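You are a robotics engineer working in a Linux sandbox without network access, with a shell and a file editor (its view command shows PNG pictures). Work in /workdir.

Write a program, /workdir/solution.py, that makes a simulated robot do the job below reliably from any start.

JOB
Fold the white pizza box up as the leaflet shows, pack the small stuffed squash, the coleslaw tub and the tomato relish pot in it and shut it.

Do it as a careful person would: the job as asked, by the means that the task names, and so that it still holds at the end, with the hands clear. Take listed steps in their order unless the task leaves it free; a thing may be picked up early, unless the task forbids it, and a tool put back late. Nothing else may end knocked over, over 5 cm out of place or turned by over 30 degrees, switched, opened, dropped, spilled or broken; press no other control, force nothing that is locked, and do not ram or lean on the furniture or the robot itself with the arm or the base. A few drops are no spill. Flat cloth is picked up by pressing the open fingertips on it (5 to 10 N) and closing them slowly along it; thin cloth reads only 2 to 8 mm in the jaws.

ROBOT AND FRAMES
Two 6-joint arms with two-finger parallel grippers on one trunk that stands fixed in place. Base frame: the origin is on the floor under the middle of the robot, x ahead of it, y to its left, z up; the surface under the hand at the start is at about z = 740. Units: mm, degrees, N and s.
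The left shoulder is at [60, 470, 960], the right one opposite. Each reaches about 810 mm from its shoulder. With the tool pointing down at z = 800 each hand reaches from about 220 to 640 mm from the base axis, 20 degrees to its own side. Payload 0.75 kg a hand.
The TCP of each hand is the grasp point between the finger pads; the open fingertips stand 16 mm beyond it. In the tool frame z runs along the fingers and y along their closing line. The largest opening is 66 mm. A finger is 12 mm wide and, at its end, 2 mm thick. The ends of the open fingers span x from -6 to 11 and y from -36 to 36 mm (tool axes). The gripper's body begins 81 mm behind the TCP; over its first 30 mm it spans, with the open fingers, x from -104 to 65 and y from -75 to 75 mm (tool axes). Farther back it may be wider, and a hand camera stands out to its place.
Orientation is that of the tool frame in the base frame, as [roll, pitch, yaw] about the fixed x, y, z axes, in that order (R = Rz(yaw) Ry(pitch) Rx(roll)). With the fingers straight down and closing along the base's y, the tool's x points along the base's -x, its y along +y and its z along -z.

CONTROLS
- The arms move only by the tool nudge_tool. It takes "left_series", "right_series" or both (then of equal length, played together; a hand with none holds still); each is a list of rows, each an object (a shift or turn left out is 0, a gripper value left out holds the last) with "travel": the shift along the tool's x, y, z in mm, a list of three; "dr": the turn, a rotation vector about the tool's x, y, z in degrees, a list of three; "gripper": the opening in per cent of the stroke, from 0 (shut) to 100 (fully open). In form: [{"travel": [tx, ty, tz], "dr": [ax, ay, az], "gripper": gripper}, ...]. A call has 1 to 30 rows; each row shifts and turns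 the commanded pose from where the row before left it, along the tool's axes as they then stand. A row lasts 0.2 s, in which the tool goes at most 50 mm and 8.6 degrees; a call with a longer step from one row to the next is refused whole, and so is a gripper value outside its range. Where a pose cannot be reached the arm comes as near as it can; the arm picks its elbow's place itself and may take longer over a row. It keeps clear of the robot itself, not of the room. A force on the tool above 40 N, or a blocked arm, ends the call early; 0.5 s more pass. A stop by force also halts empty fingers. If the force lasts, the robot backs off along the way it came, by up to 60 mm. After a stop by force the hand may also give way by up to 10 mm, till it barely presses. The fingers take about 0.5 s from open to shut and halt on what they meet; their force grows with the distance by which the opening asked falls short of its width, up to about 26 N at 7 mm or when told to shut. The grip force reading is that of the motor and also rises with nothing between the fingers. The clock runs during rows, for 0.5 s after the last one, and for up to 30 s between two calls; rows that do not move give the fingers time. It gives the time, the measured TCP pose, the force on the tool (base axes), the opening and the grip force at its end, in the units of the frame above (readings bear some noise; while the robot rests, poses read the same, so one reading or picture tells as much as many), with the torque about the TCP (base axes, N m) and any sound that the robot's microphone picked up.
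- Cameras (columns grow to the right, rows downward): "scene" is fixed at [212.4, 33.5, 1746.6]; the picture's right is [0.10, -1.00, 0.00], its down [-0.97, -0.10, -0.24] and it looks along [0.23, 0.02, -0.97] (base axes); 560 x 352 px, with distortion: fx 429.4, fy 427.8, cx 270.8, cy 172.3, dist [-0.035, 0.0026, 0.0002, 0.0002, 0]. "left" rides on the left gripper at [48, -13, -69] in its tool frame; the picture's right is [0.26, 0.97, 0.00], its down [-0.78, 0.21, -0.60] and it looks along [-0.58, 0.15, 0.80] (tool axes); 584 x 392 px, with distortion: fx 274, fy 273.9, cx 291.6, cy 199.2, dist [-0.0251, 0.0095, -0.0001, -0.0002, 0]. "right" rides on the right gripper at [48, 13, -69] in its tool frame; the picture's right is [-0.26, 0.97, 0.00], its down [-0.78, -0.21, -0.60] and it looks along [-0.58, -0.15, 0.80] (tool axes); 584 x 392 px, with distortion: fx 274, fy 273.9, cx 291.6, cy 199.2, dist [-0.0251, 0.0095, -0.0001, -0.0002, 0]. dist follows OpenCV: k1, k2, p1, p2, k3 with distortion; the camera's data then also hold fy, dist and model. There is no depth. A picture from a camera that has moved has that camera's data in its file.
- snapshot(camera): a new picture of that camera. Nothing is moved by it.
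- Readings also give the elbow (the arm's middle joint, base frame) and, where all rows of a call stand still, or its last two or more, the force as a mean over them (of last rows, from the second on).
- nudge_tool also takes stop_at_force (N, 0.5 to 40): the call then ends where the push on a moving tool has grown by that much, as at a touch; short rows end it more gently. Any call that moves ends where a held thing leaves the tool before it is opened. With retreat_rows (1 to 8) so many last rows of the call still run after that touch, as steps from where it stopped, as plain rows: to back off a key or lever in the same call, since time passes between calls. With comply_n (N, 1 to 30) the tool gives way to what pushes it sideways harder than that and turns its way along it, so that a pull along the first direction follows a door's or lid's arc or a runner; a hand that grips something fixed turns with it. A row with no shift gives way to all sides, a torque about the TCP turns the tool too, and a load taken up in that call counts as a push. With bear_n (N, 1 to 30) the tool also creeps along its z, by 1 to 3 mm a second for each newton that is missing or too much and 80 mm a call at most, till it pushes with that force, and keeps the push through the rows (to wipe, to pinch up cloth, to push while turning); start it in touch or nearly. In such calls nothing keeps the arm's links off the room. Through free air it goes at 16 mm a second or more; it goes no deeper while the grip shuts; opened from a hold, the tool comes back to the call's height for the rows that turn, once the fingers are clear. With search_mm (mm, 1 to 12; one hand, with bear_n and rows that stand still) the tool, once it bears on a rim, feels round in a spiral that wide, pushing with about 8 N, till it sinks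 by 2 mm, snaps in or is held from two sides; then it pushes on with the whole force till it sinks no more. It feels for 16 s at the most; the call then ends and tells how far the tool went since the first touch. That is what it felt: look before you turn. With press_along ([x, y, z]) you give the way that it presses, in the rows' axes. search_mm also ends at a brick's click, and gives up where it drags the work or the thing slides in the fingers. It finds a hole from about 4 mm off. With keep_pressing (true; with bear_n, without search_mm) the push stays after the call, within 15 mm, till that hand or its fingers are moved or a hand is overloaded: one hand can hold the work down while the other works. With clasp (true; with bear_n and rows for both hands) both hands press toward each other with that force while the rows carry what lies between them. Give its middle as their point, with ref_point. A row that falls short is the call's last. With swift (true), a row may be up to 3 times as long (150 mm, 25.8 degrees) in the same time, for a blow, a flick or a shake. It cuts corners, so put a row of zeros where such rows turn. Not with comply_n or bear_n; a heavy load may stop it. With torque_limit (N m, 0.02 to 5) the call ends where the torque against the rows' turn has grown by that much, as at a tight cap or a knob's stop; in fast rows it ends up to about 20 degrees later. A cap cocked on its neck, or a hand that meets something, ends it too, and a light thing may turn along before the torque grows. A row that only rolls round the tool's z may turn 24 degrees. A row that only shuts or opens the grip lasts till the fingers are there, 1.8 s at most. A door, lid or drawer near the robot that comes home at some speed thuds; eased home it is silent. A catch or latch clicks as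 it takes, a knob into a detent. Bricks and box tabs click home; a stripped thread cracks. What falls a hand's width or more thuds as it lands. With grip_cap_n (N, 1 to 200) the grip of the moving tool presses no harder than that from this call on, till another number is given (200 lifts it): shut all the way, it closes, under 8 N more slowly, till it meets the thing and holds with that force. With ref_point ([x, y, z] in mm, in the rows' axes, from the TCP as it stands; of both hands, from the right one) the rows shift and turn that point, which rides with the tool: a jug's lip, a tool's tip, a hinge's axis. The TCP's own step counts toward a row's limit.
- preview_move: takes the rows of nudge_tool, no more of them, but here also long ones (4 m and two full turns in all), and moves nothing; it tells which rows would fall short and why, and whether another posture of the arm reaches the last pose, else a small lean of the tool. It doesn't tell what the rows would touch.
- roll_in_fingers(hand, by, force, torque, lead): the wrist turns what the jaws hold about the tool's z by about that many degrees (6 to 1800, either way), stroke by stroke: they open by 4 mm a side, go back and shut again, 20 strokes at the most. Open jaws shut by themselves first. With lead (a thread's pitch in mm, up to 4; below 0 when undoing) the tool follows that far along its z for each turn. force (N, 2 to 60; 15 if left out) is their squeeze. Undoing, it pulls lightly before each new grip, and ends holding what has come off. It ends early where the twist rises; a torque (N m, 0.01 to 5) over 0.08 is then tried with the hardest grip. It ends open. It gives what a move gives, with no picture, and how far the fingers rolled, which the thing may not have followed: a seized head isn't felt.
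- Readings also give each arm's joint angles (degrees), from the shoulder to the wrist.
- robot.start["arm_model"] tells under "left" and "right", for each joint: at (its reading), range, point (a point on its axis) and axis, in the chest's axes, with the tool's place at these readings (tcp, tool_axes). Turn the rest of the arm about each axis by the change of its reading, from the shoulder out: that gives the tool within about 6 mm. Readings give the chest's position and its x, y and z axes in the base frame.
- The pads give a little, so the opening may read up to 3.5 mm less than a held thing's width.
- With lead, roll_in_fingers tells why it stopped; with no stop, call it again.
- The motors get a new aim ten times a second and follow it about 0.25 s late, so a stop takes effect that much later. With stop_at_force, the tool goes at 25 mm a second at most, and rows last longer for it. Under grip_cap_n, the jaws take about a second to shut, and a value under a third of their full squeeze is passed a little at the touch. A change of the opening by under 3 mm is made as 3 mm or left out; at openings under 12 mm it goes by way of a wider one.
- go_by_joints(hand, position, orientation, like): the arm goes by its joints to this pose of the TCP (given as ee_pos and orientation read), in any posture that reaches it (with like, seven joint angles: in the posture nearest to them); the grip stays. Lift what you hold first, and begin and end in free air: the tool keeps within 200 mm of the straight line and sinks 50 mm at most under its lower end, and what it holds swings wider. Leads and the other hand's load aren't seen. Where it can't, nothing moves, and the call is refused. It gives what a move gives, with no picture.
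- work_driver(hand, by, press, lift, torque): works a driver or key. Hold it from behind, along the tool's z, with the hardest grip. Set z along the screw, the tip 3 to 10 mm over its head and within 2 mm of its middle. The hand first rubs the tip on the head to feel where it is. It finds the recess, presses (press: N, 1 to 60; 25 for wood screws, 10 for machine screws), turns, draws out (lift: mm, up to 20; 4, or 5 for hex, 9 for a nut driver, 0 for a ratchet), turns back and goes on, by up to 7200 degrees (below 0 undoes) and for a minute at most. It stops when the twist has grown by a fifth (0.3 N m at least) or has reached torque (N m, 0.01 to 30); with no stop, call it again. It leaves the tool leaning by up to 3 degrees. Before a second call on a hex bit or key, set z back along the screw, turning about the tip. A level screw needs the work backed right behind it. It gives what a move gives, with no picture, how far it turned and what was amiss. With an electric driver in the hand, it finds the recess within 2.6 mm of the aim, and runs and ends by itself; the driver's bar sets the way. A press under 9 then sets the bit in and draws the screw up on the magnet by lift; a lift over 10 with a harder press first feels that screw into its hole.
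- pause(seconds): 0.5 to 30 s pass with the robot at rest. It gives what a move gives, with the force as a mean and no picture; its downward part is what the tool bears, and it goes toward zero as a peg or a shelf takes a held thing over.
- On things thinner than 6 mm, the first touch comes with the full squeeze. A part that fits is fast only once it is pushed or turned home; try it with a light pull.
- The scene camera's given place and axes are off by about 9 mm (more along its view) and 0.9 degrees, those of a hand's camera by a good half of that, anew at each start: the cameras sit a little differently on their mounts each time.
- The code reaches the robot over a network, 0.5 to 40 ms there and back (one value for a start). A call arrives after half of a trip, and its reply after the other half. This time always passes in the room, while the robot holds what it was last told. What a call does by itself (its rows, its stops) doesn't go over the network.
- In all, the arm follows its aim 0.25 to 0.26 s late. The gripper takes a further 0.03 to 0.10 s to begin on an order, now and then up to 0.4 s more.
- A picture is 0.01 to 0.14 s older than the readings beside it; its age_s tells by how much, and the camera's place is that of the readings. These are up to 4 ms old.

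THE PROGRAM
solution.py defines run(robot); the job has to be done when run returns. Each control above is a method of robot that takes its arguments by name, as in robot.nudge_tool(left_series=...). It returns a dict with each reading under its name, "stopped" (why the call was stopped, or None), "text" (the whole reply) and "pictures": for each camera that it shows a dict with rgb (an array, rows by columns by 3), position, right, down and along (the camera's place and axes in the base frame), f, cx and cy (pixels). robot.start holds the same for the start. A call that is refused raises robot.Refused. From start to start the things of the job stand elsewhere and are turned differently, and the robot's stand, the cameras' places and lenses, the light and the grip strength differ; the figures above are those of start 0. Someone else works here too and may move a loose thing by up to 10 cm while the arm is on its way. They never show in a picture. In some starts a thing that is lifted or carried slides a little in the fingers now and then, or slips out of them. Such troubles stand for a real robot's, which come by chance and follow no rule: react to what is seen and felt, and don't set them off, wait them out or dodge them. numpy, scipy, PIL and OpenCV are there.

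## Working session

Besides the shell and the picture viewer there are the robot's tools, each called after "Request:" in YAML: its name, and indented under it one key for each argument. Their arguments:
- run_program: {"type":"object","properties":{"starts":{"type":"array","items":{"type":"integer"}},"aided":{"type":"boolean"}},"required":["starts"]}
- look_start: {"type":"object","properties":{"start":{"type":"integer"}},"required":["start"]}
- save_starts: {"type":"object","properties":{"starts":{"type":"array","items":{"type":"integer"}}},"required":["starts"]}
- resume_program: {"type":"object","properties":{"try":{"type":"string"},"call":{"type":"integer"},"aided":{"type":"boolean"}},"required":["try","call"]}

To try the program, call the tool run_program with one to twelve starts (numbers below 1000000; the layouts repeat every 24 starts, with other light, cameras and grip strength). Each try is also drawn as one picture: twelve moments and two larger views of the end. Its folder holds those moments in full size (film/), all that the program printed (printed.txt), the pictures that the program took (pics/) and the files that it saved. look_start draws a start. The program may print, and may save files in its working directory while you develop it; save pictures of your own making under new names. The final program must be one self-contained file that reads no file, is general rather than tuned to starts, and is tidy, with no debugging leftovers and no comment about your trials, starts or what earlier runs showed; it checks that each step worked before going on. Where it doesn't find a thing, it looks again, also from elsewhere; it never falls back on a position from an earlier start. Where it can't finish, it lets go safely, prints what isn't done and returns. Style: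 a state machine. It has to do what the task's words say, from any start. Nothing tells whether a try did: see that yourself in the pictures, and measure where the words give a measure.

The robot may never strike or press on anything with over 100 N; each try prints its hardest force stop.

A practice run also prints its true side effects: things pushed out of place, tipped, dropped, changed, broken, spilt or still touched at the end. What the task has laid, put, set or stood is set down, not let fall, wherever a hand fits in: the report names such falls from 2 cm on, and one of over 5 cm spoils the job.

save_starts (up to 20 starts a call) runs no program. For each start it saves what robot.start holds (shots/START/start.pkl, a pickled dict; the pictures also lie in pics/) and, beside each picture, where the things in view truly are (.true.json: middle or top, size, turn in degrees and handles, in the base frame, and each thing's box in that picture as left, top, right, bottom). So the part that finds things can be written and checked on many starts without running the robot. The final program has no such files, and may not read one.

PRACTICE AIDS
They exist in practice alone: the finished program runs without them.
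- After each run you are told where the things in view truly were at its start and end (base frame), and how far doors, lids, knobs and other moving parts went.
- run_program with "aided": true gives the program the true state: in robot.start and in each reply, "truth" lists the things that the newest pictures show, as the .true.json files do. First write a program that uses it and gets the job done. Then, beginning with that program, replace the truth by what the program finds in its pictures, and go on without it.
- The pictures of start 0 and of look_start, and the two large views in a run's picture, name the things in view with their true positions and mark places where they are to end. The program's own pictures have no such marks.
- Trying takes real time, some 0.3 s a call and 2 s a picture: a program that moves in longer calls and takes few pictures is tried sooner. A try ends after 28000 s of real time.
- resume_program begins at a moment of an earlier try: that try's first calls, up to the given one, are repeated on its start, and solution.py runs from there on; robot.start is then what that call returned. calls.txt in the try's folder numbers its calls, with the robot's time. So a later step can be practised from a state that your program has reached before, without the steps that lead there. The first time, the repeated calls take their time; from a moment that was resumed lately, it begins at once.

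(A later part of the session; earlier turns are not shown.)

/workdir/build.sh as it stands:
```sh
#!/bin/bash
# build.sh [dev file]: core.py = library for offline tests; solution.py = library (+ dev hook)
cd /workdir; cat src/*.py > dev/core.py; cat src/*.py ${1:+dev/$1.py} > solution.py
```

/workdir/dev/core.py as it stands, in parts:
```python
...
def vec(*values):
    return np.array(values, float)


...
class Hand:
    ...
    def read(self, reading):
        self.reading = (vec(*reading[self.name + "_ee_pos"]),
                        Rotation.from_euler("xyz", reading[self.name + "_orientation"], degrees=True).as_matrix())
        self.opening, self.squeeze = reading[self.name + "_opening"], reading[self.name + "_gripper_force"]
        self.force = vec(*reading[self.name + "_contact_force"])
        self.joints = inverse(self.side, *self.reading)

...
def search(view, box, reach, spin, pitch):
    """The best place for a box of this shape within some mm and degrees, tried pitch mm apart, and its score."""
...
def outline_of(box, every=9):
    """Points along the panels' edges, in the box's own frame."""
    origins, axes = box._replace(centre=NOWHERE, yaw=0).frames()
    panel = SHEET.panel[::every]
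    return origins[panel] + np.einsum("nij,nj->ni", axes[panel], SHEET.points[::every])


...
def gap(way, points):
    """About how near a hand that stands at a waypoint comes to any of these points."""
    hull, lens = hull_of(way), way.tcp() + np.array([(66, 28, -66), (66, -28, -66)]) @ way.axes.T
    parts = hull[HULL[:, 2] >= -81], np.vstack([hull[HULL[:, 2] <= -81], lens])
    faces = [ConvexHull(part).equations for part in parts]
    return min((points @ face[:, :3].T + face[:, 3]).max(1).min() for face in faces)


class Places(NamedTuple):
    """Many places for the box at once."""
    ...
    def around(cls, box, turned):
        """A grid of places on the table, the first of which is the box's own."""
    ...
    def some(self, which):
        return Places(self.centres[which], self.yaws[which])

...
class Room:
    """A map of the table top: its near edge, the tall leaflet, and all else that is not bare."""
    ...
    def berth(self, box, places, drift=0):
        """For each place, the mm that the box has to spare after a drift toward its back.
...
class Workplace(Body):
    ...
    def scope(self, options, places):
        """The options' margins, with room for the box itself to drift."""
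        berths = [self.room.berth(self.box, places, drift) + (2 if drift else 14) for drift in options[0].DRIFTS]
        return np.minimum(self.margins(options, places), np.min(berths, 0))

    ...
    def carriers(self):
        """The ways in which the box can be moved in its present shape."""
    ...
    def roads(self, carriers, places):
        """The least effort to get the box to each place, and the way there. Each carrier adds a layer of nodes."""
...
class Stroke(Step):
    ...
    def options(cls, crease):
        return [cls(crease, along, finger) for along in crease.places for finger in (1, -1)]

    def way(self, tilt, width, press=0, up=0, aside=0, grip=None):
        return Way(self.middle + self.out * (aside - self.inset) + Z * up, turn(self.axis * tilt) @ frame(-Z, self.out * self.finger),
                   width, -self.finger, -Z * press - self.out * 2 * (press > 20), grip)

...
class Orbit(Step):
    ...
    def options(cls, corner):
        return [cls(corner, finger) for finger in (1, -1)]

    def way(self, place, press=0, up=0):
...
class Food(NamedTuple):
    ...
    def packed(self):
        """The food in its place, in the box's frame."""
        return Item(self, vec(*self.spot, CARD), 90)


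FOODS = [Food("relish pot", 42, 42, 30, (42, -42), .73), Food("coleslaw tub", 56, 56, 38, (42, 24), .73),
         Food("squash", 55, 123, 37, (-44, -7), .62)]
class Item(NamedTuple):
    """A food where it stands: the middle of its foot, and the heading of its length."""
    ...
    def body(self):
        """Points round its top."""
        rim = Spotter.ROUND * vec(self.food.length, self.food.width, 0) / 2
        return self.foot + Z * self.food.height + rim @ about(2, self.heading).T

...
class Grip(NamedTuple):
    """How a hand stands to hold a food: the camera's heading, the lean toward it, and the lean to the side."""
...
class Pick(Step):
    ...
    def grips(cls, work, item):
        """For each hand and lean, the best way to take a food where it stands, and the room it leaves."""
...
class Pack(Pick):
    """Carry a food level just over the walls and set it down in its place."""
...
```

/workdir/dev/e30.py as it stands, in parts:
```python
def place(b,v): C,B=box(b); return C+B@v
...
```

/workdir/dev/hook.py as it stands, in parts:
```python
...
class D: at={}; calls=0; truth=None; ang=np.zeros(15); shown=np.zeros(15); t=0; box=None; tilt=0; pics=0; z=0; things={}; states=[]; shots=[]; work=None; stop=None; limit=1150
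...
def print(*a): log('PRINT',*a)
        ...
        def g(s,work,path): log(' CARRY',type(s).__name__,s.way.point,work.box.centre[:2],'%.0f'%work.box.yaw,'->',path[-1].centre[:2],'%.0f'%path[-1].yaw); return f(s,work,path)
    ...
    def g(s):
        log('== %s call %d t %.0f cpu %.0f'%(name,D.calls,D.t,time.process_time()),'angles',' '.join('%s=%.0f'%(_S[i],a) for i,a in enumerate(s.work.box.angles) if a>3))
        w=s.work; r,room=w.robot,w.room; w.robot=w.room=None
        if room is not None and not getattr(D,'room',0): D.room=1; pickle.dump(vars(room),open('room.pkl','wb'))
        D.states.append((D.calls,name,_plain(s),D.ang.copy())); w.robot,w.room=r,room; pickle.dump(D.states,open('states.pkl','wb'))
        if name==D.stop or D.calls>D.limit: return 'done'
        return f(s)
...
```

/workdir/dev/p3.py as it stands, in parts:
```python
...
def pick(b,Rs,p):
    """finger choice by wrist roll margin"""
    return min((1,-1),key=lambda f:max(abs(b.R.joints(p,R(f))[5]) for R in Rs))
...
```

```bash
cd /workdir; n=$(grep -n "== lock_front" runs/101_start4/out.txt | head -1 | cut -d: -f1); sed -n "$n,$((n+50))p" runs/101_start4/out.txt | sed -E 's/carry_out|<carry_out|<step//g' | cut -c1-200;  grep -E "^==|PRINT" runs/101_start4/out.txt | sed -n '/lock_front/,$p' | cut -c1-170 | awk 'NR<8'
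```

```text
== lock_front call 329 t 514 cpu 34 angles ns=78 fs=75 nfe=56 ffe=74 nbe=69 fbe=68 fw=45 wt=62
 CARRY Slide [108.3 40.0 28.0] [337.6 -174.7] 3 -> [325.6 -134.7] 23
   330 travel:430<approach r e [2.8 -2.4 1.6] tip [110.9 38.9 89.6] F [0.4 1.6 1.5] op 65.6/0 box 338,-176 3
  LOOK 73 right 27 0.74 blur 1.2 moved [0.6 1.3] -0.0 err [0.2 2.6] -0.1 rise 1.4 [-0.1 0.2] ns 78(77)~5.0 nfe 56(74)~5.0 iw -2(-1)~2.4 0.7s
   332 home_in:408<carry r e [-0.9 0.3 -1.9] tip [107.6 42.8 60.0] F [-0.4 0.1 0.2] op 24.2/0 box 338,-176 3
   333 carry:1086<g r e [1.7 1.1 1.2] tip [110.3 43.6 29.2] F [1.4 1.2 2.1] op 23.2/0 box 338,-176 3
   334 carry:1087<g r e [-0.2 2.6 0.3] tip [103.4 43.3 28.3] F [-1.9 -0.8 9.8] op 2.0/33 fs=88 nfe=72 ffe=84 fw=41 box 343,-174 3
   335 carry:1089<g r e [-2.6 3.0 0.7] tip [102.2 43.7 29.7] F [-3.4 -4.6 0.8] op 1.8/33 ffe=86 box 330,-133 23 z743 t0
   336 withdraw:1336<carry r e [-1.9 1.2 -1.5] tip [101.7 41.1 86.5] F [0.7 0.4 -1.6] op 65.9/0 fs=86 ffe=82 box 330,-133 23
  LOOK 74 right FAILED box 330,-133 23
   338 travel:430<find r e [-1.4 -1.8 -1.2] tip [-80.6 -138.0 168.7] F [3.7 2.0 -0.3] op 65.9/0 box 330,-133 23
  LOOK 75 right 136 0.79 blur 0.9 moved [4.7 3.2] -0.0 err [-0.1 3.4] -0.1 rise 3.0 [0.4 0.5] ns 76(77)~0.8 nfe 56(72)~5.0 ffe 74(82)~1.6 iw -4(-1)~2.4 0.5s
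 STEP Lock {'x': -10, 'finger': 1} margin 34 at [328.6 -129.9] 23 cpu 2.3
   340 travel:430<approach r e [-9.5 -1.0 -1.1] tip [-19.6 134.4 112.8] F [-3.4 -4.1 1.4] op 65.9/0 box 330,-133 23
  LOOK 76 right 66 0.88 blur 1.8 moved [0.0 -1.5] 0.4 err [-0.0 1.9] 0.3 rise 1.7 [0.3 -0.1] nfe 56(72)~5.0 ffe 74(82)~2.0 0.3s
   342 home_in:408<push_up r e [3.4 0.1 6.5] tip [-7.6 132.1 74.6] F [1.9 1.6 -0.1] op 47.9/0 box 330,-133 23
   343 home_in:412<push_up r e [0.3 1.0 0.4] tip [-10.3 133.0 68.5] F [0.9 0.4 0.4] op 47.9/0 box 330,-133 23
   344 push_up:1748 r e [4.8 3.4 -1.0] tip [-10.2 87.9 57.1] F [2.9 6.2 3.2] op 47.9/0 ns=80 fs=84 nfe=89 ffe=83 fw=55 wt=96 iw=2 box 345,-160 22
   345 push_up:1750 r e [4.7 4.5 0.2] tip [-10.8 72.4 52.7] F [1.2 4.9 8.0] op 35.9/0 ns=88 fs=89 nfe=105 ffe=101 fw=70 wt=100 box 346,-160 22
   346 push_up:1751 r e [4.8 7.2 0.7] tip [-10.8 72.1 52.6] F [0.6 5.9 15.3] op 35.8/0 iw=4 box 346,-160 22
   347 push_up:1753 r e [8.0 5.7 1.6] tip [-9.7 71.3 52.4] F [5.0 9.0 13.3] op 35.4/0 wt=98 iw=6 box 355,-175 22
   348 roll_over:1766 r e [7.8 -0.7 10.8] tip [-9.4 71.2 52.3] F [4.4 8.1 19.9] op 35.6/0 box 355,-176 22
   349 free_ears:1777 r e [2.0 -7.4 -1.4] tip [-9.2 71.0 52.2] F [1.7 3.5 9.9] op 32.8/4 nfe=102 fw=73 box 354,-190 22
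   350 free_ears:1783 r e [2.2 -6.1 0.4] tip [-8.2 69.2 52.5] F [0.2 -0.1 16.7] op 36.4/0 ns=90 nfe=94 ffe=95 wt=97 iw=9 box 355,-194 22
   351 free_ears:1784 r e [2.6 -3.5 -0.1] tip [-8.0 69.7 52.0] F [-5.7 -1.9 22.7] op 27.4/0 nfe=92 ffe=93 box 354,-192 22
   352 free_ears:1788 r e [1.6 -3.8 0.0] tip [-9.2 94.2 50.9] F [-2.3 6.5 25.0] op 28.1/2 nfe=89 ffe=89 fw=75 wt=102 iw=-2 box 354,-196 21
   353 free_ears:1788 r e [0.2 -11.7 -7.9] tip [-9.0 113.5 42.8] F [-2.9 4.0 19.4] op 21.4/1 fs=91 fw=52 wt=110 iw=1 box 364,-226 21 z743 t1
   354 withdraw:1336<give_up r e [-0.3 -4.4 -3.6] tip [-11.1 143.8 111.7] F [-0.6 0.2 -1.7] op 65.9/0 ns=86 fs=86 nfe=82 ffe=82 fw=42 wt=78 box 369,-237 21
  LOOK 77 right 30 0.79 blur 3.1 moved [-6.3 -47.2] -2.4 err [-1.2 6.2] -0.0 rise 0.6 [0.1 0.3] ns 86(86)~6.0 fs 84(86)~1.6 nfe 80(82)~6.0 ffe 80(82)~6.0 fw 48(42)~2.3 wt 71(78)~4.4 iw 3(2)~3.8 1.0s
== raise_front call 355 t 562 cpu 38 angles ns=86 fs=84 nfe=80 ffe=80 nbe=69 fbe=69 fw=48 wt=71 iw=3
== set_front call 355 t 562 cpu 38 angles ns=86 fs=84 nfe=80 ffe=80 nbe=69 fbe=69 fw=48 wt=71 iw=3
 STEP WallStroke {'crease': 'fw', 'finger': 1, 'middle': array([-10.0, 86.6, 2.8])} margin 56 at [365.6 -231.6] 21 cpu 0.0
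   356 travel:430<approach r e [1.5 -1.8 -0.2] tip [-9.8 71.4 109.1] F [3.7 3.1 -1.7] op 65.9/0 box 369,-237 21
  LOOK 78 right 77 0.94 blur 1.5 moved [1.2 -2.8] -0.2 err [-0.0 3.4] -0.2 rise 1.8 [0.3 0.3] ns 89(86)~2.7 nfe 80(82)~6.0 ffe 80(82)~6.0 wt 74(78)~2.6 iw 3(2)~3.0 0.6s
   358 home_in:408<land r e [5.4 4.6 -0.9] tip [-4.2 64.7 7.7] F [1.8 1.1 0.7] op 65.9/0 box 369,-237 21
   359 home_in:412<land r e [-2.0 -1.4 -5.6] tip [-12.0 58.6 3.4] F [4.0 2.3 -0.4] op 65.8/0 box 369,-237 21
   360 home_in:412<land r e [-2.4 -1.2 -2.4] tip [-12.4 58.7 6.6] F [2.6 2.6 -3.5] op 65.9/0 box 369,-237 21
   361 touch:1351<land r e [-1.6 -1.7 0.1] tip [-11.8 58.2 3.1] F [0.6 0.4 24.0] op 65.9/0 box 369,-237 21
  LOOK 79 right FAILED box 369,-237 21
   363 load:1552<land r e [-1.8 -0.3 -0.2] tip [-11.9 58.2 2.8] F [4.8 4.9 27.3] op 65.3/0 box 369,-237 21
   364 bend:1570<bend r e [-2.3 -4.7 -0.3] tip [-12.3 58.1 2.9] F [6.8 4.4 20.3] op 55.1/0 ns=84 fs=84 fw=54 box 369,-237 21
   365 bend:1571<bend r e [-2.3 -5.1 -0.5] tip [-12.2 58.0 2.8] F [0.2 0.3 26.5] op 48.7/1 nfe=86 ffe=86 fw=69 box 369,-237 21
   366 bend:1574<bend r e [-2.4 -4.1 -0.2] tip [-12.3 57.8 3.3] F [3.8 0.1 21.5] op 45.8/0 ns=82 fs=82 nfe=88 ffe=88 fw=79 wt=72 box 369,-237 21
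   367 bend:1574<bend r e [-2.2 -0.9 0.6] tip [-12.1 57.7 3.2] F [-0.1 -0.8 24.0] op 45.5/0 nfe=94 ffe=94 fw=85 wt=68 box 369,-237 21
   369 bend:1616 r e [-2.2 0.2 2.1] tip [-11.8 60.6 4.2] F [-3.2 -3.2 19.2] op 56.2/2 nfe=87 ffe=87 fw=77 wt=66 box 369,-238 21
   370 bend:1616 r e [-2.5 2.4 1.5] tip [-12.2 61.7 3.6] F [0.8 1.3 18.7] op 47.0/0 fw=79 box 369,-238 21
   371 bend:1616 r e [-2.9 2.7 0.4] tip [-12.5 62.2 3.1] F [1.6 3.8 20.8] op 35.0/0 fw=81 box 369,-238 21
   372 bend:1616 r e [-3.0 2.4 0.3] tip [-12.6 61.7 3.0] F [0.2 2.6 22.8] op 32.5/1 wt=64 iw=-0 box 369,-238 21
   374 straighten:1602 r e [-3.5 -1.7 -0.0] tip [-12.6 61.4 3.0] F [-2.6 -1.6 19.4] op 66.0/0 nfe=80 ffe=80 fw=47 box 370,-242 21
   375 withdraw:1336 r e [-6.2 -4.1 2.4] tip [-18.9 53.6 124.8] F [-0.4 0.3 -2.7] op 66.0/0 box 372,-240 20
  LOOK 80 right 74 0.87 blur 1.2 moved [1.3 -5.7] -0.1 err [-0.5 1.6] 0.7 rise 1.2 [-0.2 -0.0] ns 83(83)~1.6 fs 82(83)~0.8 nfe 80(80)~5.0 ffe 83(80)~1.1 fw 48(47)~0.6 wt 62(65)~2.8 iw 2(-0)~3.3 0.8s
== lock_front call 329 t 514 cpu 34 angles ns=78 fs=75 nfe=56 ffe=74 nbe=69 fbe=68 fw=45 wt=62
== raise_front call 355 t 562 cpu 38 angles ns=86 fs=84 nfe=80 ffe=80 nbe=69 fbe=69 fw=48 wt=71 iw=3
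== set_front call 355 t 562 cpu 38 angles ns=86 fs=84 nfe=80 ffe=80 nbe=69 fbe=69 fw=48 wt=71 iw=3
== lock_front call 376 t 618 cpu 40 angles ns=83 fs=82 nfe=80 ffe=83 nbe=70 fbe=69 fw=48 wt=62
== square_ears call 419 t 690 cpu 43 angles ns=90 fs=90 nfe=89 ffe=89 nbe=70 fbe=69 fw=90 wt=81 iw=100
== square_ears call 430 t 715 cpu 44 angles ns=89 fs=90 nfe=89 ffe=89 nbe=97 fbe=69 fw=90 wt=78 iw=96
== square_ears call 440 t 735 cpu 44 angles ns=89 fs=88 nfe=89 ffe=89 nbe=97 fbe=98 fw=90 wt=78 iw=96
```

```bash
cd /workdir; n=$(grep -n "== lock_front" runs/101_start4/out.txt | sed -n 2p | cut -d: -f1); sed -n "$((n+4)),$((n+56))p" runs/101_start4/out.txt | sed -E 's/carry_out|<carry_out|<step//g' | cut -c1-180;  grep -nE " (fw|iw|wt)=[0-9]+.* box " runs/101_start4/out.txt | awk -F: -v n=$n '$1>n+56' | sed -E 's/ e \[[^]]*\]//' | cut -c1-190 | head -24
```

```text
   379 home_in:408<carry r e [-2.3 2.2 -2.4] tip [103.6 46.9 59.6] F [-0.0 -0.6 0.2] op 23.0/0 box 372,-240 20
   380 home_in:412<carry r e [-1.0 1.3 -1.1] tip [105.1 46.0 60.9] F [5.9 1.8 -1.8] op 23.0/0 box 372,-240 20
   381 carry:1086<g r e [1.2 1.2 3.9] tip [107.4 45.9 31.9] F [0.3 0.4 1.7] op 23.0/0 box 372,-240 20
   382 carry:1087<g r e [0.7 1.5 2.5] tip [104.3 45.0 30.5] F [-4.1 -1.3 10.6] op 2.0/33 fs=88 ffe=85 fw=46 box 374,-238 20
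   383 carry:1089<g r e [0.3 0.8 1.8] tip [102.6 45.2 30.8] F [-5.4 -4.1 2.0] op 1.8/33 fs=90 ffe=87 box 328,-142 21
   384 withdraw:1336<carry r e [-3.4 -1.5 -3.0] tip [97.8 43.2 85.0] F [-0.7 0.2 -1.7] op 65.9/0 fs=86 ffe=83 box 329,-142 21
  LOOK 82 right 21 0.69 blur 1.2 moved [4.4 -2.0] 0.6 err [-0.1 3.3] 0.3 rise 0.3 [-0.0 0.1] nfe 82(80)~1.8 iw 1(-0)~2.5 0.6s
 STEP Lock {'x': -10, 'finger': 1} margin 39 at [327.8 -139.0] 21 cpu 1.5
   386 travel:430<approach r e [-1.9 -0.3 2.7] tip [-12.8 126.7 116.9] F [-2.1 -1.1 0.7] op 65.9/0 box 329,-142 21
  LOOK 83 right 63 0.85 blur 1.9 moved [-0.8 -1.0] 0.4 err [-0.9 2.3] 0.7 rise 0.9 [0.1 -0.1] 0.1s
   388 home_in:408<push_up r e [3.3 -1.7 -1.6] tip [-9.4 123.3 68.5] F [-1.7 -1.1 0.5] op 47.9/0 box 329,-142 21
   389 home_in:412<push_up r e [-2.3 0.2 -4.1] tip [-14.6 125.1 65.8] F [4.9 5.7 -1.6] op 47.9/0 box 329,-142 21
   390 home_in:412<push_up r e [0.7 0.3 1.2] tip [-11.6 125.4 70.7] F [-0.0 -0.6 -1.3] op 47.9/0 box 329,-142 21
   391 push_up:1748 r e [1.8 -0.9 1.3] tip [-11.8 71.6 59.3] F [4.2 4.9 1.6] op 47.8/0 fs=84 nfe=96 ffe=90 fw=66 wt=94 iw=2 box 340,-165 21
   392 push_up:1750 r e [3.4 -1.5 1.0] tip [-10.4 63.2 53.7] F [2.3 2.6 0.6] op 37.1/2 ns=87 fs=88 nfe=106 ffe=102 fw=77 box 344,-174 21
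   393 push_up:1751 r e [2.9 -4.2 -2.3] tip [-11.1 60.0 49.9] F [2.0 3.8 6.5] op 36.6/0 ns=90 fs=90 nfe=100 ffe=100 fw=80 wt=96 iw=5 box 345,-176 21
   394 roll_over:1766 r e [2.7 -1.1 6.3] tip [-11.1 59.1 48.2] F [1.2 2.8 18.4] op 36.8/1 wt=93 iw=12 box 345,-176 21
   395 free_ears:1777 r e [-1.4 -1.6 -1.8] tip [-10.9 59.6 47.8] F [3.1 5.7 7.5] op 35.3/4 nfe=89 ffe=89 fw=82 box 345,-185 22
   396 free_ears:1783 r e [-0.5 -2.6 -0.6] tip [-9.3 58.9 47.2] F [-1.4 -1.5 9.6] op 39.1/0 iw=13 box 345,-187 22
   397 free_ears:1784 r e [-0.4 -1.0 0.7] tip [-9.2 58.9 48.4] F [-6.2 -2.6 20.1] op 29.4/0 wt=95 iw=8 box 344,-185 22
   398 free_ears:1788 r e [0.7 -5.2 0.1] tip [-9.9 83.7 51.2] F [-3.9 4.6 22.1] op 30.6/2 fw=87 wt=98 iw=1 box 346,-188 21
   399 free_ears:1788 r e [1.1 -6.4 0.2] tip [-9.9 82.4 51.4] F [-3.4 2.9 22.1] op 20.5/0 box 348,-192 21
   400 free_ears:1791 r e [1.6 -6.9 -0.4] tip [-9.5 81.8 50.6] F [-0.7 0.7 14.0] op 20.6/0 iw=3 box 348,-192 21
   401 step_off:1799<free_ears r e [4.3 -0.3 -0.8] tip [-8.3 61.7 46.2] F [-1.2 -0.3 5.6] op 20.3/0 iw=10 box 350,-192 21
   402 step_off:1801<free_ears r e [3.9 -3.9 -2.7] tip [-8.4 56.7 43.9] F [-0.7 -1.4 0.5] op 47.8/0 iw=11 box 349,-191 21
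   403 step_off:1802<free_ears r e [4.1 -8.8 -3.9] tip [-8.9 58.1 43.1] F [-2.5 -3.8 3.8] op 48.0/0 box 349,-191 21
   404 step_off:1803<free_ears r e [3.2 -5.4 -4.0] tip [-8.6 56.9 43.0] F [4.5 2.6 2.2] op 35.9/0 box 347,-188 21
   405 roll_over:1766 r e [0.4 -3.0 -2.7] tip [-10.5 54.7 39.1] F [5.5 4.1 6.0] op 36.2/1 iw=16 box 347,-189 21
   406 roll_over:1766 r e [-0.1 -4.0 -0.5] tip [-10.8 54.2 36.3] F [3.6 3.9 5.7] op 35.9/0 iw=21 box 347,-189 21
   407 roll_over:1766 r e [-0.3 -1.8 -0.2] tip [-10.8 56.4 30.3] F [2.3 -0.2 4.8] op 33.4/1 iw=33 box 346,-187 21
  STOP stopped in row 3 (right hand): the held thing left the tool; the commanded pose is now the measured one
   408 roll_over:1766 r e [0.0 0.0 0.0] tip [-10.5 60.5 23.3] F [0.8 0.4 0.8] op 29.2/4 iw=46 box 346,-187 21
   409 roll_over:1766 r e [-1.3 -2.8 -1.8] tip [-11.8 66.6 17.0] F [1.6 0.5 12.3] op 22.8/5 fw=89 iw=60 box 346,-188 21
   410 roll_over:1766 r e [-1.3 -5.5 -1.4] tip [-11.9 67.2 16.6] F [-1.5 -3.0 10.4] op 21.8/29 iw=62 box 346,-188 21
   411 seat:1813 r e [1.2 -3.0 -0.9] tip [-11.1 89.2 19.4] F [1.4 0.2 0.1] op 21.8/29 box 347,-186 21
   412 seat:1813 r e [-0.1 0.9 0.6] tip [-11.8 88.5 20.4] F [3.0 3.3 0.0] op 8.6/30 fw=90 wt=67 iw=113 box 347,-188 21
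   413 seat:1816 r e [1.3 0.8 6.8] tip [-11.6 87.8 19.7] F [-8.5 -5.3 17.6] op 8.4/29 wt=69 box 348,-187 21
   414 seat:1818 r e [-1.0 -2.6 -1.6] tip [-13.3 91.1 18.0] F [3.1 2.2 -1.4] op 30.4/0 fw=88 wt=81 iw=71 box 348,-189 21
   415 seat:1813 r e [-0.1 -3.5 -0.9] tip [-13.5 88.3 18.9] F [2.7 0.6 -0.6] op 8.5/33 fw=90 wt=71 iw=109 box 350,-191 21
   416 seat:1816 r e [2.5 -0.9 5.4] tip [-11.9 88.3 18.3] F [-6.7 -5.5 14.8] op 8.4/34 box 350,-188 21
   417 seat:1818 r e [-2.1 -1.6 -2.7] tip [-16.7 90.8 15.6] F [3.7 3.1 -2.3] op 30.5/0 box 350,-188 21
   418 :1713 r e [-0.4 -1.4 -0.9] tip [-14.9 90.2 109.1] F [3.6 2.6 -0.6] op 65.5/0 box 350,-188 21
  LOOK 84 right 67 0.84 blur 1.1 moved [3.8 1.9] -0.4 err [0.4 1.4] 0.3 rise 0.1 [0.1 0.1] wt 81(70)~3.7 iw 100(108)~4.0 0.1s
  LOOK 84 right 64 0.84 blur 1.7 moved [3.7 1.6] -0.4 err [0.4 1.0] 0.3 rise 0.4 [0.1 0.1] wt 89(70)~5.2 iw 60(108)~5.1 0.5s
  LOOK 84 right 60 0.85 blur 3.7 moved [2.1 -3.8] -0.5 err [-0.9 -24.4] 0.2 rise -1.3 [0.2 0.1] ns 79(90)~4.0 fs 90(90)~0.8 nfe 80(90)~6.0 ffe 80(90)~6.0 fw 56(90)~4.4 wt 80(70)~5.
== square_ears call 419 t 690 cpu 43 angles ns=90 fs=90 nfe=89 ffe=89 nbe=70 fbe=69 fw=90 wt=81 iw=100
 STEP SecondOrbit {'corner': (-1, -1), 'finger': 1} margin 54 at [349.9 -186.6] 21 cpu 0.0
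   420 travel:430<approach r e [0.4 1.2 0.1] tip [-37.4 -59.1 78.1] F [3.7 0.9 0.0] op 65.5/0 box 350,-188 21
  LOOK 85 right 53 0.90 blur 0.9 moved [1.5 0.6] -0.2 err [1.9 2.0] 0.1 rise 1.7 [-0.1 0.1] wt 79(70)~3.0 iw 96(108)~2.5 0.1s
   422 home_in:408 r e [-1.7 -0.2 -1.6] tip [-38.2 -59.9 9.3] F [-0.6 0.3 1.0] op 65.5/0 box 350,-188 21
   423 home_in:412 r e [1.6 1.7 -0.4] tip [-35.2 -57.9 10.5] F [-2.2 -1.5 0.5] op 65.5/0 box 350,-188 21
   424 home_in:412 r e [1.2 0.0 0.7] tip [-35.2 -59.6 11.7] F [3.4 0.6 -2.1] op 65.5/0 box 350,-188 21
   425 touch:1351 r e [0.1 -0.6 0.2] tip [-36.3 -60.4 3.3] F [1.1 -0.8 16.8] op 65.3/0 box 350,-188 21
489:   438 carry_out:1658<step r tip [37.1 -58.0 2.7] F [-6.0 -0.8 21.7] op 53.2/0 fs=89 fbe=98 iw=108 box 347,-190 21
516:   460 touch:1351<land r tip [5.3 -273.2 3.3] F [2.5 -1.2 17.1] op 65.9/0 iw=106 box 350,-190 21
533:   475 touch:1351<land r tip [7.7 -250.0 3.3] F [3.7 -1.4 22.5] op 65.9/0 iw=105 box 350,-189 21
539:   482 sweep:1592<carry_out r tip [6.8 -253.8 3.4] F [0.9 -0.2 15.2] op 55.6/0 iw=101 fl=102 box 349,-187 21
545:   486 travel:430<approach r tip [-92.7 -40.3 90.4] F [3.4 2.4 -1.5] op 66.0/0 wt=72 box 351,-186 21
550:   491 carry:1089<g r tip [-102.0 -36.9 29.1] F [-4.7 -2.6 1.5] op 1.8/33 iw=100 box 465,-50 -19
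584:   523 straighten:1602<carry_out r tip [75.1 -201.2 2.8] F [-1.9 -2.2 20.8] op 65.5/0 iw=57 fwg=53 box 466,-50 -19
598:   535 bend:1571<carry_out r tip [-76.8 -208.1 3.1] F [-4.7 -4.4 24.6] op 58.7/10 iw=55 nw=16 box 468,-49 -19
599:   536 bend:1574<carry_out r tip [-76.7 -207.6 3.4] F [-2.8 -5.2 24.6] op 56.9/10 ns=87 fs=87 nfe=85 iw=52 nw=33 box 468,-49 -19
623:   556 travel:430<approach r tip [-104.4 -39.6 90.8] F [-1.2 -6.1 -0.2] op 66.0/0 ffe=85 fw=51 wt=63 box 467,-49 -19
649:   585 touch:1351<carry_out l tip [-22.7 11.0 11.7] F [9.9 -9.3 26.0] op 0.0/26 wt=51 iw=67 box 418,-112 -9 z745 t2
650:   586 travel:430<approach r tip [91.8 -200.4 94.9] F [-3.5 -1.9 0.1] op 66.0/0 ns=90 fs=90 nfe=87 ffe=87 wt=54 box 418,-111 -9 z748 t5
652:   588 home_in:408<lift r tip [95.4 -194.1 9.7] F [-0.6 0.3 3.3] op 52.1/0 wt=56 iw=66 l=-3 box 418,-110 -9 z748 t5
653:   589 home_in:412<lift r tip [94.4 -196.0 8.3] F [4.9 4.1 -2.1] op 52.0/0 wt=58 iw=63 box 418,-110 -9 z748 t4
655:   591 lift:1882<carry_out r tip [98.8 -200.3 12.2] F [7.3 4.6 -2.9] op 1.8/33 fw=49 wt=63 iw=58 fwg=90 box 419,-108 -8 z746 t3
656:   592 lift:1885<carry_out r tip [97.5 -134.7 114.3] F [-5.3 -5.4 -5.3] op 2.3/16 wt=66 iw=56 bw=53 l=1 fwg=87 box 419,-108 -8 z748 t4
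657:   594 lift:1889<carry_out r tip [97.8 -178.2 77.2] F [8.0 5.9 -2.2] op 2.3/16 fw=48 wt=68 iw=54 l=5 fwg=89 box 418,-107 -8 z747 t4
661:   598 travel:430<lean_over r tip [2.5 -328.5 76.4] F [-1.2 0.7 1.9] op 66.0/0 fw=45 box 419,-107 -8 z744 t2
665:   602 lean_over:1901<carry_out r tip [1.9 -66.4 165.0] F [-0.3 -0.3 -3.8] op 66.0/0 fw=43 wt=69 bw=89 l=9 box 419,-107 -7 z744 t2
666:   603 lean_over:1903<carry_out r tip [2.3 -67.3 162.8] F [1.9 2.5 9.6] op 47.3/4 fw=40 wt=71 iw=52 l=12 fl=109 box 419,-107 -7
667:   604 lean_over:1906<carry_out l tip [-28.7 196.8 137.7] F [4.2 -2.6 -1.4] op 0.0/26 nfe=78 fw=35 wt=64 box 419,-107 -7
668:   605 lean_over:1908<carry_out r tip [1.4 12.8 114.3] F [-2.5 -4.5 2.6] op 50.2/0 ns=80 fs=80 nfe=75 ffe=75 fw=37 wt=61 iw=51 l=52 nw=32 fwg=32 fl=102 box 426,-99 -8
692:   625 carry:2191<carry_out r tip [46.1 -41.6 27.8] F [-3.3 -4.6 1.2] op 38.2/8 ffe=80 fw=41 pot 461,-127,773 t0 B[40.6 -37.7] box 426,-84 -8
723:   653 carry:2191<carry_out l tip [46.5 30.1 31.0] F [-0.5 0.3 0.4] op 52.4/4 ffe=82 fw=43 tub 399,24,773 t1 B[43.0 27.9] box 384,-25 40
```

```bash
cd /workdir; cat > dev/lk.py <<'EOF'
import sys,glob,re
for run in sys.argv[1:]:
  for d in sorted(glob.glob(f'../runs/{run}_start*')):
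    L=open(d+'/out.txt').read().splitlines(); o=[]; cur={}
    for i,l in enumerate(L):
        for k,v in re.findall(r'\b(wt|iw)=(-?\d+)',l) if re.match(r'   \d+ ',l) else (): cur[k]=v
        if 'heard' in l and 'click' in l: o.append('CLICK%d'%l.count('click'))
        m=re.match(r'   (\d+) (seat|sink):(\d+)',l)
        if m: o.append('%s:%s/%s'%(re.search(r'op ([\d.]+)',l)[1],cur.get('wt'),cur.get('iw')))
    print(d[8:].replace('_start','/'),*o)
EOF
cd dev; python3 lk.py 099 101 | cut -c1-250; grep -h "heard" ../runs/101_start5/out.txt
```

```text
099/0 21.2:98/61 18.8:91/70 17.4:84/80 11.6:69/106 8.8:77/103 CLICK2 8.7:81/100 30.5:81/98
099/16 21.4:96/63 11.2:69/107 CLICK2 8.8:81/99 8.8:81/99 29.6:81/97
099/19 22.4:99/61 16.2:79/88 CLICK2 8.7:81/100 8.7:81/100 30.0:81/98
099/20 20.7:98/62 18.0:91/70 16.3:87/77 15.0:82/84 13.6:77/92 11.9:71/101 CLICK2 8.8:80/101 8.8:80/101 30.3:80/99
099/21 21.6:98/58 19.0:95/64 17.7:87/76 10.0:69/109 CLICK2 8.8:80/100 8.7:80/100 29.8:80/98
099/23 21.4:97/62 18.8:91/71 17.2:87/77 15.5:81/86 12.5:72/100 8.9:78/103 CLICK2 8.6:80/100 30.4:80/99
099/27 22.0:97/61 18.3:90/72 8.7:78/102 CLICK2 8.4:78/102 30.1:80/99
099/32 21.8:94/66 14.7:73/97 8.6:75/106 8.6:75/106 CLICK2 29.8:83/96
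099/33 21.4:96/63 9.4:69/110 CLICK2 8.6:84/96 8.6:84/96 29.8:84/94
099/37 21.1:98/62 18.2:90/72 15.9:82/84 9.1:77/103 CLICK2 8.8:80/101 29.9:80/99
099/46 21.2:98/60 18.7:93/68 11.5:69/105 CLICK2 8.6:84/96 8.6:84/96 29.9:84/94
099/6 21.5:95/65 8.9:73/107 8.5:75/105 CLICK2 30.3:83/96
101/11 22.0:96/63 8.6:70/110 CLICK2 8.6:80/100 29.5:80/98
101/13 20.1:96/63 17.1:89/74 9.5:69/109 8.7:79/102 8.7:79/102 CLICK2 29.6:83/96
101/14 22.6:97/62 19.2:90/72 16.8:82/85 8.8:79/102 CLICK2 8.7:80/102 30.3:80/98
101/2 22.2:94/66 14.0:72/99 8.8:76/104 8.8:78/104 CLICK2 29.5:82/97
101/20 23.5:97/63 20.1:89/74 12.9:70/102 8.8:75/105 8.5:77/105 CLICK2 30.3:82/97
101/22 19.9:96/63 11.8:70/104 8.7:78/102 CLICK2 8.7:81/100 29.7:81/97
101/23 20.5:97/62 18.2:92/69 17.5:87/76 16.2:81/85 12.9:72/101 CLICK2 8.9:80/101 8.6:80/101 30.4:80/98
101/27 20.8:98/61 17.7:91/71 11.5:70/104 8.7:76/104 8.4:76/104 CLICK2 30.4:83/96
101/4 21.8:98/62 8.6:67/113 8.4:69/113 30.4:81/71 8.5:71/109 8.4:71/109 30.5:71/109
101/5 21.1:98/61 18.3:91/70 16.7:84/80 9.9:69/109 8.8:77/103 CLICK2 8.6:80/101 29.7:80/99
101/50 21.6:96/64 CLICK2 8.6:80/100 8.6:80/100 29.9:80/98
101/8 22.0:97/62 13.4:71/101 8.8:76/105 8.6:76/105 CLICK2 30.1:83/96
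   heard: click, click
```

```bash
cd /workdir; grep -E "^8 " /tmp/a.txt | sed 's/.*PACK/PACK/'; sed 's/.*PACK/PACK/' /tmp/a.txt /tmp/b.txt | cut -c1-200; cat src/e_room.py; cat res.py
```

```text
PACK >326,-34,-100 reL0/0 coL14/0 sqL0/0 LID >374,-154,-70 LID HANDS calls 424 cpu 9
PACK >370,15,5 reL14/0 coL0/0 sqL0/0 LID >382,-125,-55 LID HANDS calls 402 cpu 11
PACK >396,-5,1 reL21/0 coL14/0 sqFL38/-18 sqL21/0 LID >432,-125,-59 LID HANDS calls 409 cpu 11
PACK reL38/0 coL21/0 sqL21/0 LID >411,-130,-64 LID HANDS calls 390 cpu 6
PACK >370,20,-1 reL14/0 coL0/0 sqL0/0 LID >382,-140,-61 LID HANDS calls 391 cpu 13
PACK reR38/0 >371,-20,33 coL0/0 sqL21/0 LID >371,-140,-57 LID HANDS calls 423 cpu 8
PACK >332,-46,-98 reL14/0 coL21/0 sqL0/0 LID >380,-146,-68 LID HANDS calls 397 cpu 8
PACK reR14/0 coR27/0 sqL27/0 LID >377,-134,-57 LID HANDS calls 387 cpu 7
PACK >359,9,-1 reL14/0 coL0/0 sqL0/0 LID >359,-91,-51 LID HANDS calls 409 cpu 9
PACK >326,-34,-100 reL0/0 coL14/0 sqL0/0 LID >374,-154,-70 LID HANDS calls 424 cpu 9
PACK reR14/0 coR21/0 sqL27/0 LID >363,-183,-64 LID HANDS calls 403 cpu 6
PACK reR27/0 coL21/0 sqL21/0 LID >356,-130,-65 LID HANDS calls 397 cpu 6
PACK >376,-28,36 reL21/0 coL14/0 sqFL38/-9 sqL21/0 LID >376,-128,-54 LID HANDS calls 398 cpu 10
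PACK reR38/0 >396,-37,0 coL14/0 sqL21/0 LID >432,-137,-60 LID HANDS calls 397 cpu 10
PACK >337,-3,13 reL14/0 coL0/0 sqL0/0 LID >361,-43,-7 >361,-63,-47 LID HANDS calls 451 cpu 10
PACK >318,-68,-91 reL21/0 coL21/0 sqL0/0 LID >378,-148,-61 LID HANDS calls 397 cpu 9
PACK >384,26,0 reL14/0 coL0/0 sqL0/0 LID >396,-134,-60 LID HANDS calls 397 cpu 12
PACK >353,-45,-33 >341,-25,-103 reL0/0 coL14/0 sqL0/0 LID >353,-65,-43 LID HANDS calls 410 cpu 10
PACK reL38/0 coL21/0 sqL21/0 LID >382,-155,-67 LID HANDS calls 395 cpu 5
PACK >397,-185,-1 reR14/0 coR27/0 sqFL21/-18 sqR27/0 LID >397,-185,-61 LID HANDS calls 399 cpu 9
PACK reR21/0 coR27/0 sqL27/0 LID >372,-155,-66 LID HANDS calls 391 cpu 5
PACK >411,10,9 reL21/0 coL14/0 sqL21/0 LID >423,-130,-61 LID HANDS calls 397 cpu 11
PACK >366,-24,-24 reL21/0 coL14/0 sqL0/0 LID >378,-124,-54 LID HANDS calls 396 cpu 10
PACK reR0/0 coR14/0 >342,-136,18 sqL27/0 LID >330,-196,-72 Clas!17 LID HANDS calls 433 cpu 6
PACK >404,-0,8 reL21/0 coL14/0 sqL21/0 LID >428,-120,-62 LID HANDS calls 407 cpu 11


# ---------------------------------------------------------------- the room

def outline_of(box, every=9):
    """Points along the panels' edges, in the box's own frame."""
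    origins, axes = box._replace(centre=NOWHERE, yaw=0).frames()
    panel = SHEET.panel[::every]
    return origins[panel] + np.einsum("nij,nj->ni", axes[panel], SHEET.points[::every])


def hull_of(way):
    """Points on the outside of a hand that stands at a waypoint."""
    narrowing = np.sign(HULL[:, 1]) * (HULL[:, 2] > -60) * (OPEN - way.width) / 2
    return way.tcp() + (HULL - np.outer(narrowing, Y)) @ way.axes.T


def gap(way, points):
    """About how near a hand that stands at a waypoint comes to any of these points."""
    hull, lens = hull_of(way), way.tcp() + np.array([(66, 28, -66), (66, -28, -66)]) @ way.axes.T
    parts = hull[HULL[:, 2] >= -81], np.vstack([hull[HULL[:, 2] <= -81], lens])
    faces = [ConvexHull(part).equations for part in parts]
    return min((points @ face[:, :3].T + face[:, 3]).max(1).min() for face in faces)


class Places(NamedTuple):
    """Many places for the box at once."""
    centres: np.ndarray
    yaws: np.ndarray

    @classmethod
    def of(cls, *boxes):
        return cls(np.array([box.centre for box in boxes]), vec(*(box.yaw for box in boxes)))

    @classmethod
    def around(cls, box, turned):
        """A grid of places on the table, the first of which is the box's own."""
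        def line(own, pitch, low, high):
            return [*np.arange(own, max(high, own + 1), pitch), *np.arange(own - pitch, low, -pitch)]

        x, y, yaw = np.array(list(itertools.product(line(box.centre[0], 12, 295, 545), line(box.centre[1], 20, -440, 55),
                                                    line(box.yaw, 10, -105, 45) if turned else [box.yaw]))).T
        return cls(np.column_stack([x, y, np.full(len(x), TABLE)]), yaw)

    def some(self, which):
        return Places(self.centres[which], self.yaws[which])

    def neighbours(self):
        """The pairs of places that lie next to each other, and how far apart they are."""
        spots = np.column_stack([self.centres[:, :2], self.yaws])
        a, b = cKDTree(spots / (12, 20, 10)).query_pairs(1.8, output_type="ndarray").T
        return a, b, norm((spots[a] - spots[b]) * (1, 1, 3))

    def at(self, points):
        return self.centres[:, None] + np.asarray(points, float) @ about(2, -self.yaws)


class Room:
    """A map of the table top: its near edge, the tall leaflet, and all else that is not bare."""

    CELL = 4
    CORNER = vec(0, -1100)
    SHAPE = 260, 460

    def __init__(self, box, views):
        cells = self.CORNER + self.CELL * np.moveaxis(np.indices(self.SHAPE), 0, -1)
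        cells = np.dstack([cells, np.full(self.SHAPE, TABLE)])
        bare, white, card = np.zeros((3, *self.SHAPE), "u1")
        for panel in PANELS:
            corners = np.array([box.at(*corner, 0)[:2] for corner in panel.outline])
            cv2.fillConvexPoly(card, np.int32((corners - self.CORNER) / self.CELL + .5)[:, ::-1], 1)
        for view in views:
            pixels, steep = view.pixels(cells), unit(view.eye - cells)[..., 2] > .35
            green = cv2.erode((view.green > .55).astype("f4") * (1 - view.hidden), np.ones((3, 3), "u1"))
            bright = (view.channels[0] < -np.log(110) / .3) * (1 - view.hidden)
            bare |= steep & (view.sample(green, pixels) > .5)
            white |= steep & (view.sample(bright, pixels) > .5)
        self.edge = self.CORNER[0] + self.CELL * np.argmax(bare.sum(1) > 25)
        clear = bare | self._morph(card, cv2.MORPH_DILATE, 20) | (cells[..., 0] < self.edge + 8)
        things = self._morph(1 - self._morph(clear, cv2.MORPH_CLOSE, 28), cv2.MORPH_CLOSE, 20)
        white = self._morph(self._morph(white & things, cv2.MORPH_CLOSE, 12), cv2.MORPH_OPEN, 76)
        count, labels = cv2.connectedComponents(white)
        tall = np.zeros(self.SHAPE, "u1")
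        if count > 1:
            sheet = cv2.findNonZero((labels == 1 + np.bincount(labels.ravel())[1:].argmax()).astype("u1"))
            tall = things & self._morph(cv2.fillConvexPoly(tall, cv2.convexHull(sheet), 1), cv2.MORPH_DILATE, 76)
        self.tall, self.low = self._distance(tall), self._distance(things & (1 - tall))

    def _morph(self, mask, operation, size):
        return cv2.morphologyEx(mask, operation, cv2.getStructuringElement(cv2.MORPH_ELLIPSE, (size // self.CELL,) * 2))

    def _distance(self, mask):
        """Distance from the marked cells, below zero among them."""
        outside, inside = (np.minimum(cv2.distanceTransform(m, cv2.DIST_L2, 5), 200) for m in (1 - mask, mask))
        return self.CELL * (outside - inside)

    def clearance(self, points, low=True):
        """How far points are from the robot's platform, from the leaflet, which leans back, and from low things."""
        row, column = (np.clip(((points[..., k] - self.CORNER[k]) / self.CELL + .5).astype("i4"), 0, self.SHAPE[k] - 1)
                       for k in (0, 1))
        height = points[..., 2] - TABLE
        room = np.minimum(off_platform(points) + 6, self.tall[row, column] + .3 * height)
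        return np.minimum(room, np.maximum(self.low[row, column], 2 * (height - 50)) + 10) if low else room

    def leeway(self, hand, ways, places, low=True):
        """For each place of the box, the mm that a hand has to spare along these waypoints of the box's frame."""
        spare = hand.spare(places.at([way.tcp() for way in ways]),
                           about(2, places.yaws)[:, None] @ np.array([way.axes for way in ways]))
        for way in ways:
            spare = np.minimum(spare, self.clearance(places.at(hull_of(way)), low).min(1) + 8)
        return spare

    def footing(self, points, places):
        """For each place of the box, how far from the table's near edge these points of its frame lie."""
        return places.at(points)[..., 0].min(1) - self.edge

    def berth(self, box, places, drift=0):
        """For each place, the mm that the box has to spare after a drift toward its back.

        Its flaps may overhang the table's near edge.
        """
        floor = [(x * SIDE_X, y * WALL_Y - drift, 0) for x in (-1, 1) for y in (-1, 1)]
        return np.minimum(self.clearance(places.at(outline_of(box) - Y * drift)).min(1) + 5, self.footing(floor, places) + 40)
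# res.py RUN_startK:CALL ... [stop=state] [x=devfile]: solution.py that resumes the states saved at those calls
import sys,pickle,zlib,base64,subprocess,glob
opt=dict(a.split('=') for a in sys.argv[1:] if '=' in a); out=[]
for a in sys.argv[1:]:
    if '=' in a: continue
    r,c=a.split(':'); d='runs/'+r; S=[s for s in pickle.load(open(d+'/states.pkl','rb')) if s[0]==int(c)]
    if 'state' in opt: S[-1]=(S[-1][0],opt['state'],*S[-1][2:])
    out.append((S[-1],pickle.load(open(d+'/room.pkl','rb')))); print(d,S[-1][:2])
subprocess.run(['./build.sh','hook'])
open('solution.py','a').write('RESUME=%r\n'%base64.b64encode(zlib.compress(pickle.dumps(out)))+('D.stop=%r\n'%opt['stop'] if 'stop' in opt else '')+'D.more=%s\n'%opt.get('limit',120)+(open('dev/%s.py'%opt['x']).read() if 'x' in opt else ''))
```

```bash
cd /workdir; ./build.sh; cd dev; cat > ld.py <<'EOF'
# ld.load('101_start8',607) -> job
from core import *
import pickle, core
np.set_printoptions(precision=1,suppress=True,linewidth=200)
def _unplain(o):
    if isinstance(o,tuple) and len(o)==3 and isinstance(o[0],str):
        if o[0]=='dict': return {_unplain(k):_unplain(v) for k,v in o[2]}
        c=vars(core)[o[1]]
        if o[0]=='nt': return c(*map(_unplain,o[2]))
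        x=c.__new__(c); vars(x).update({k:_unplain(v) for k,v in o[2].items()}); return x
    if isinstance(o,dict): return {k:_unplain(v) for k,v in o.items()}
    return o
def load(run,call):
    d='../runs/'+run; s=[s for s in pickle.load(open(d+'/states.pkl','rb')) if s[0]==call][-1]
    job=_unplain(s[2]); w=job.work; w.hands={-1:w.left,1:w.right}; w.room=Room.__new__(Room); vars(w.room).update(pickle.load(open(d+'/room.pkl','rb')))
    return job,s[3]
EOF
cat > _t.py <<'EOF'
from ld import *
for call,foot in ((607,vec(249.5,152,750)),(654,vec(385,145,750))):
    job,tru=load('101_start8',call); w=job.work
    print(call,w.box.centre,w.box.yaw,'\n',w.box.angles,'\n',tru, w.left.caution,w.right.caution)
    it=Item(FOODS[0],foot,0,1); w.items[FOODS[0]]=it
    G=list(Pack.grips(w,it)); print([(g.side,round(g.heading),g.tilt,round(r)) for g,r in G])
    O=Pack.options(w,it); print([(o.side,o.pick.tilt,o.place.heading) for o in O])
    if O:
        pl=Places.around(w.box,True); b=w.room.berth(w.box,pl); pl=pl.some(b>0); sc=w.scope(O,pl); i=np.unravel_index(sc.argmax(),sc.shape); print('best',sc.max(),O[i[0]].place,pl.centres[i[1]],pl.yaws[i[1]])
        e,p=w.roads(w.carriers(),pl); ok=np.isfinite(e[:len(pl.yaws)]); print('reachable',ok.sum(),len(ok),sc.max(0)[ok].max())
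    obst=np.vstack([outline_of(w.box,1),*(f.packed().body() for f in w.packed)])
    for tilt in (0,14,21,27,38):
        print(tilt,[round(min(gap(Grip(-1,h,tilt).way(FOODS[0].packed(),*off),obst) for off in ((0,0),(0,30),(30,62)))) for h in range(-170,181,20)])
EOF
python3 _t.py
```

```text
607 [ 338.9 -117.7  740. ] -0.13839065646514515 
 [  0.   91.2  89.1  89.3  89.3  97.3  95.8  87.8  82.1  95.7  47.5  32.8  38.   40.  100. ] 
 [  0.   89.3  89.   89.6  89.6  98.3  95.7  89.4  86.   93.1  47.9  31.2  41.8  42.5 102.7] 0 0
[(-1, 16, 0, 34), (-1, -134, 14, 32), (-1, -134, 21, 38), (-1, -134, 27, 41), (-1, -134, 38, 37), (1, 93, 21, 16), (1, 118, 27, 25), (1, 118, 38, 29)]
[(-1, 27, -70), (-1, 27, -50), (-1, 27, -30), (-1, 38, -70), (-1, 38, -50), (-1, 38, -30), (1, 27, -70), (1, 27, -50), (1, 27, -30), (1, 38, -70), (1, 38, -50), (1, 38, -30)]
best 40.55 Grip(side=-1, heading=-70, tilt=27, roll=0) [338.9 -77.7 740. ] 29.861609343534855
reachable 4471 4471 40.55
0 [-10, -16, -19, -19, -19, -19, -19, -7, -3, -9, -11, -16, -14, -5, -13, -15, -11, -5]
14 [-10, -4, -9, -12, -7, -12, -11, 0, -4, -10, -17, -25, -26, -23, -25, -25, -18, -10]
21 [-10, -3, 0, 0, 5, 0, -1, 5, -2, -14, -27, -32, -30, -25, -31, -31, -23, -13]
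27 [-11, -2, 0, 2, 5, 10, 7, 11, 2, -15, -36, -38, -33, -27, -37, -36, -27, -13]
38 [-11, -9, -8, -6, 4, 9, 14, 9, 2, -13, -42, -41, -38, -39, -42, -41, -34, -17]
654 [335.1 -80.  740. ] -0.571194965568523 
 [  0.   89.5  89.1  89.3  89.3  97.3  95.8  88.5  81.9  95.7  47.5  32.8  38.   40.  100. ] 
 [  0.   89.3  89.   89.6  89.6  98.3  95.7  89.4  87.3  91.9  46.5  30.6  41.8  42.5 102.7] 0 0
[(-1, -45, 0, 50), (-1, -25, 14, 45), (-1, 0, 21, 43), (-1, 0, 27, 41), (-1, 0, 38, 37), (1, 42, 38, 31)]
[]
0 [-10, -16, -19, -19, -19, -19, -19, -7, -8, -9, -11, -16, -14, -5, -13, -15, -11, -6]
14 [-10, -6, -9, -12, -7, -12, -11, -6, -9, -10, -17, -25, -26, -23, -25, -25, -18, -10]
21 [-10, -9, -4, 0, 3, 0, -4, -9, -9, -14, -27, -32, -30, -25, -31, -31, -23, -13]
27 [-11, -10, -7, -4, -1, -4, -7, -10, -10, -15, -36, -38, -33, -27, -37, -36, -27, -13]
38 [-11, -14, -12, -11, -9, -11, -12, -14, -11, -13, -42, -41, -38, -39, -42, -41, -34, -17]
```

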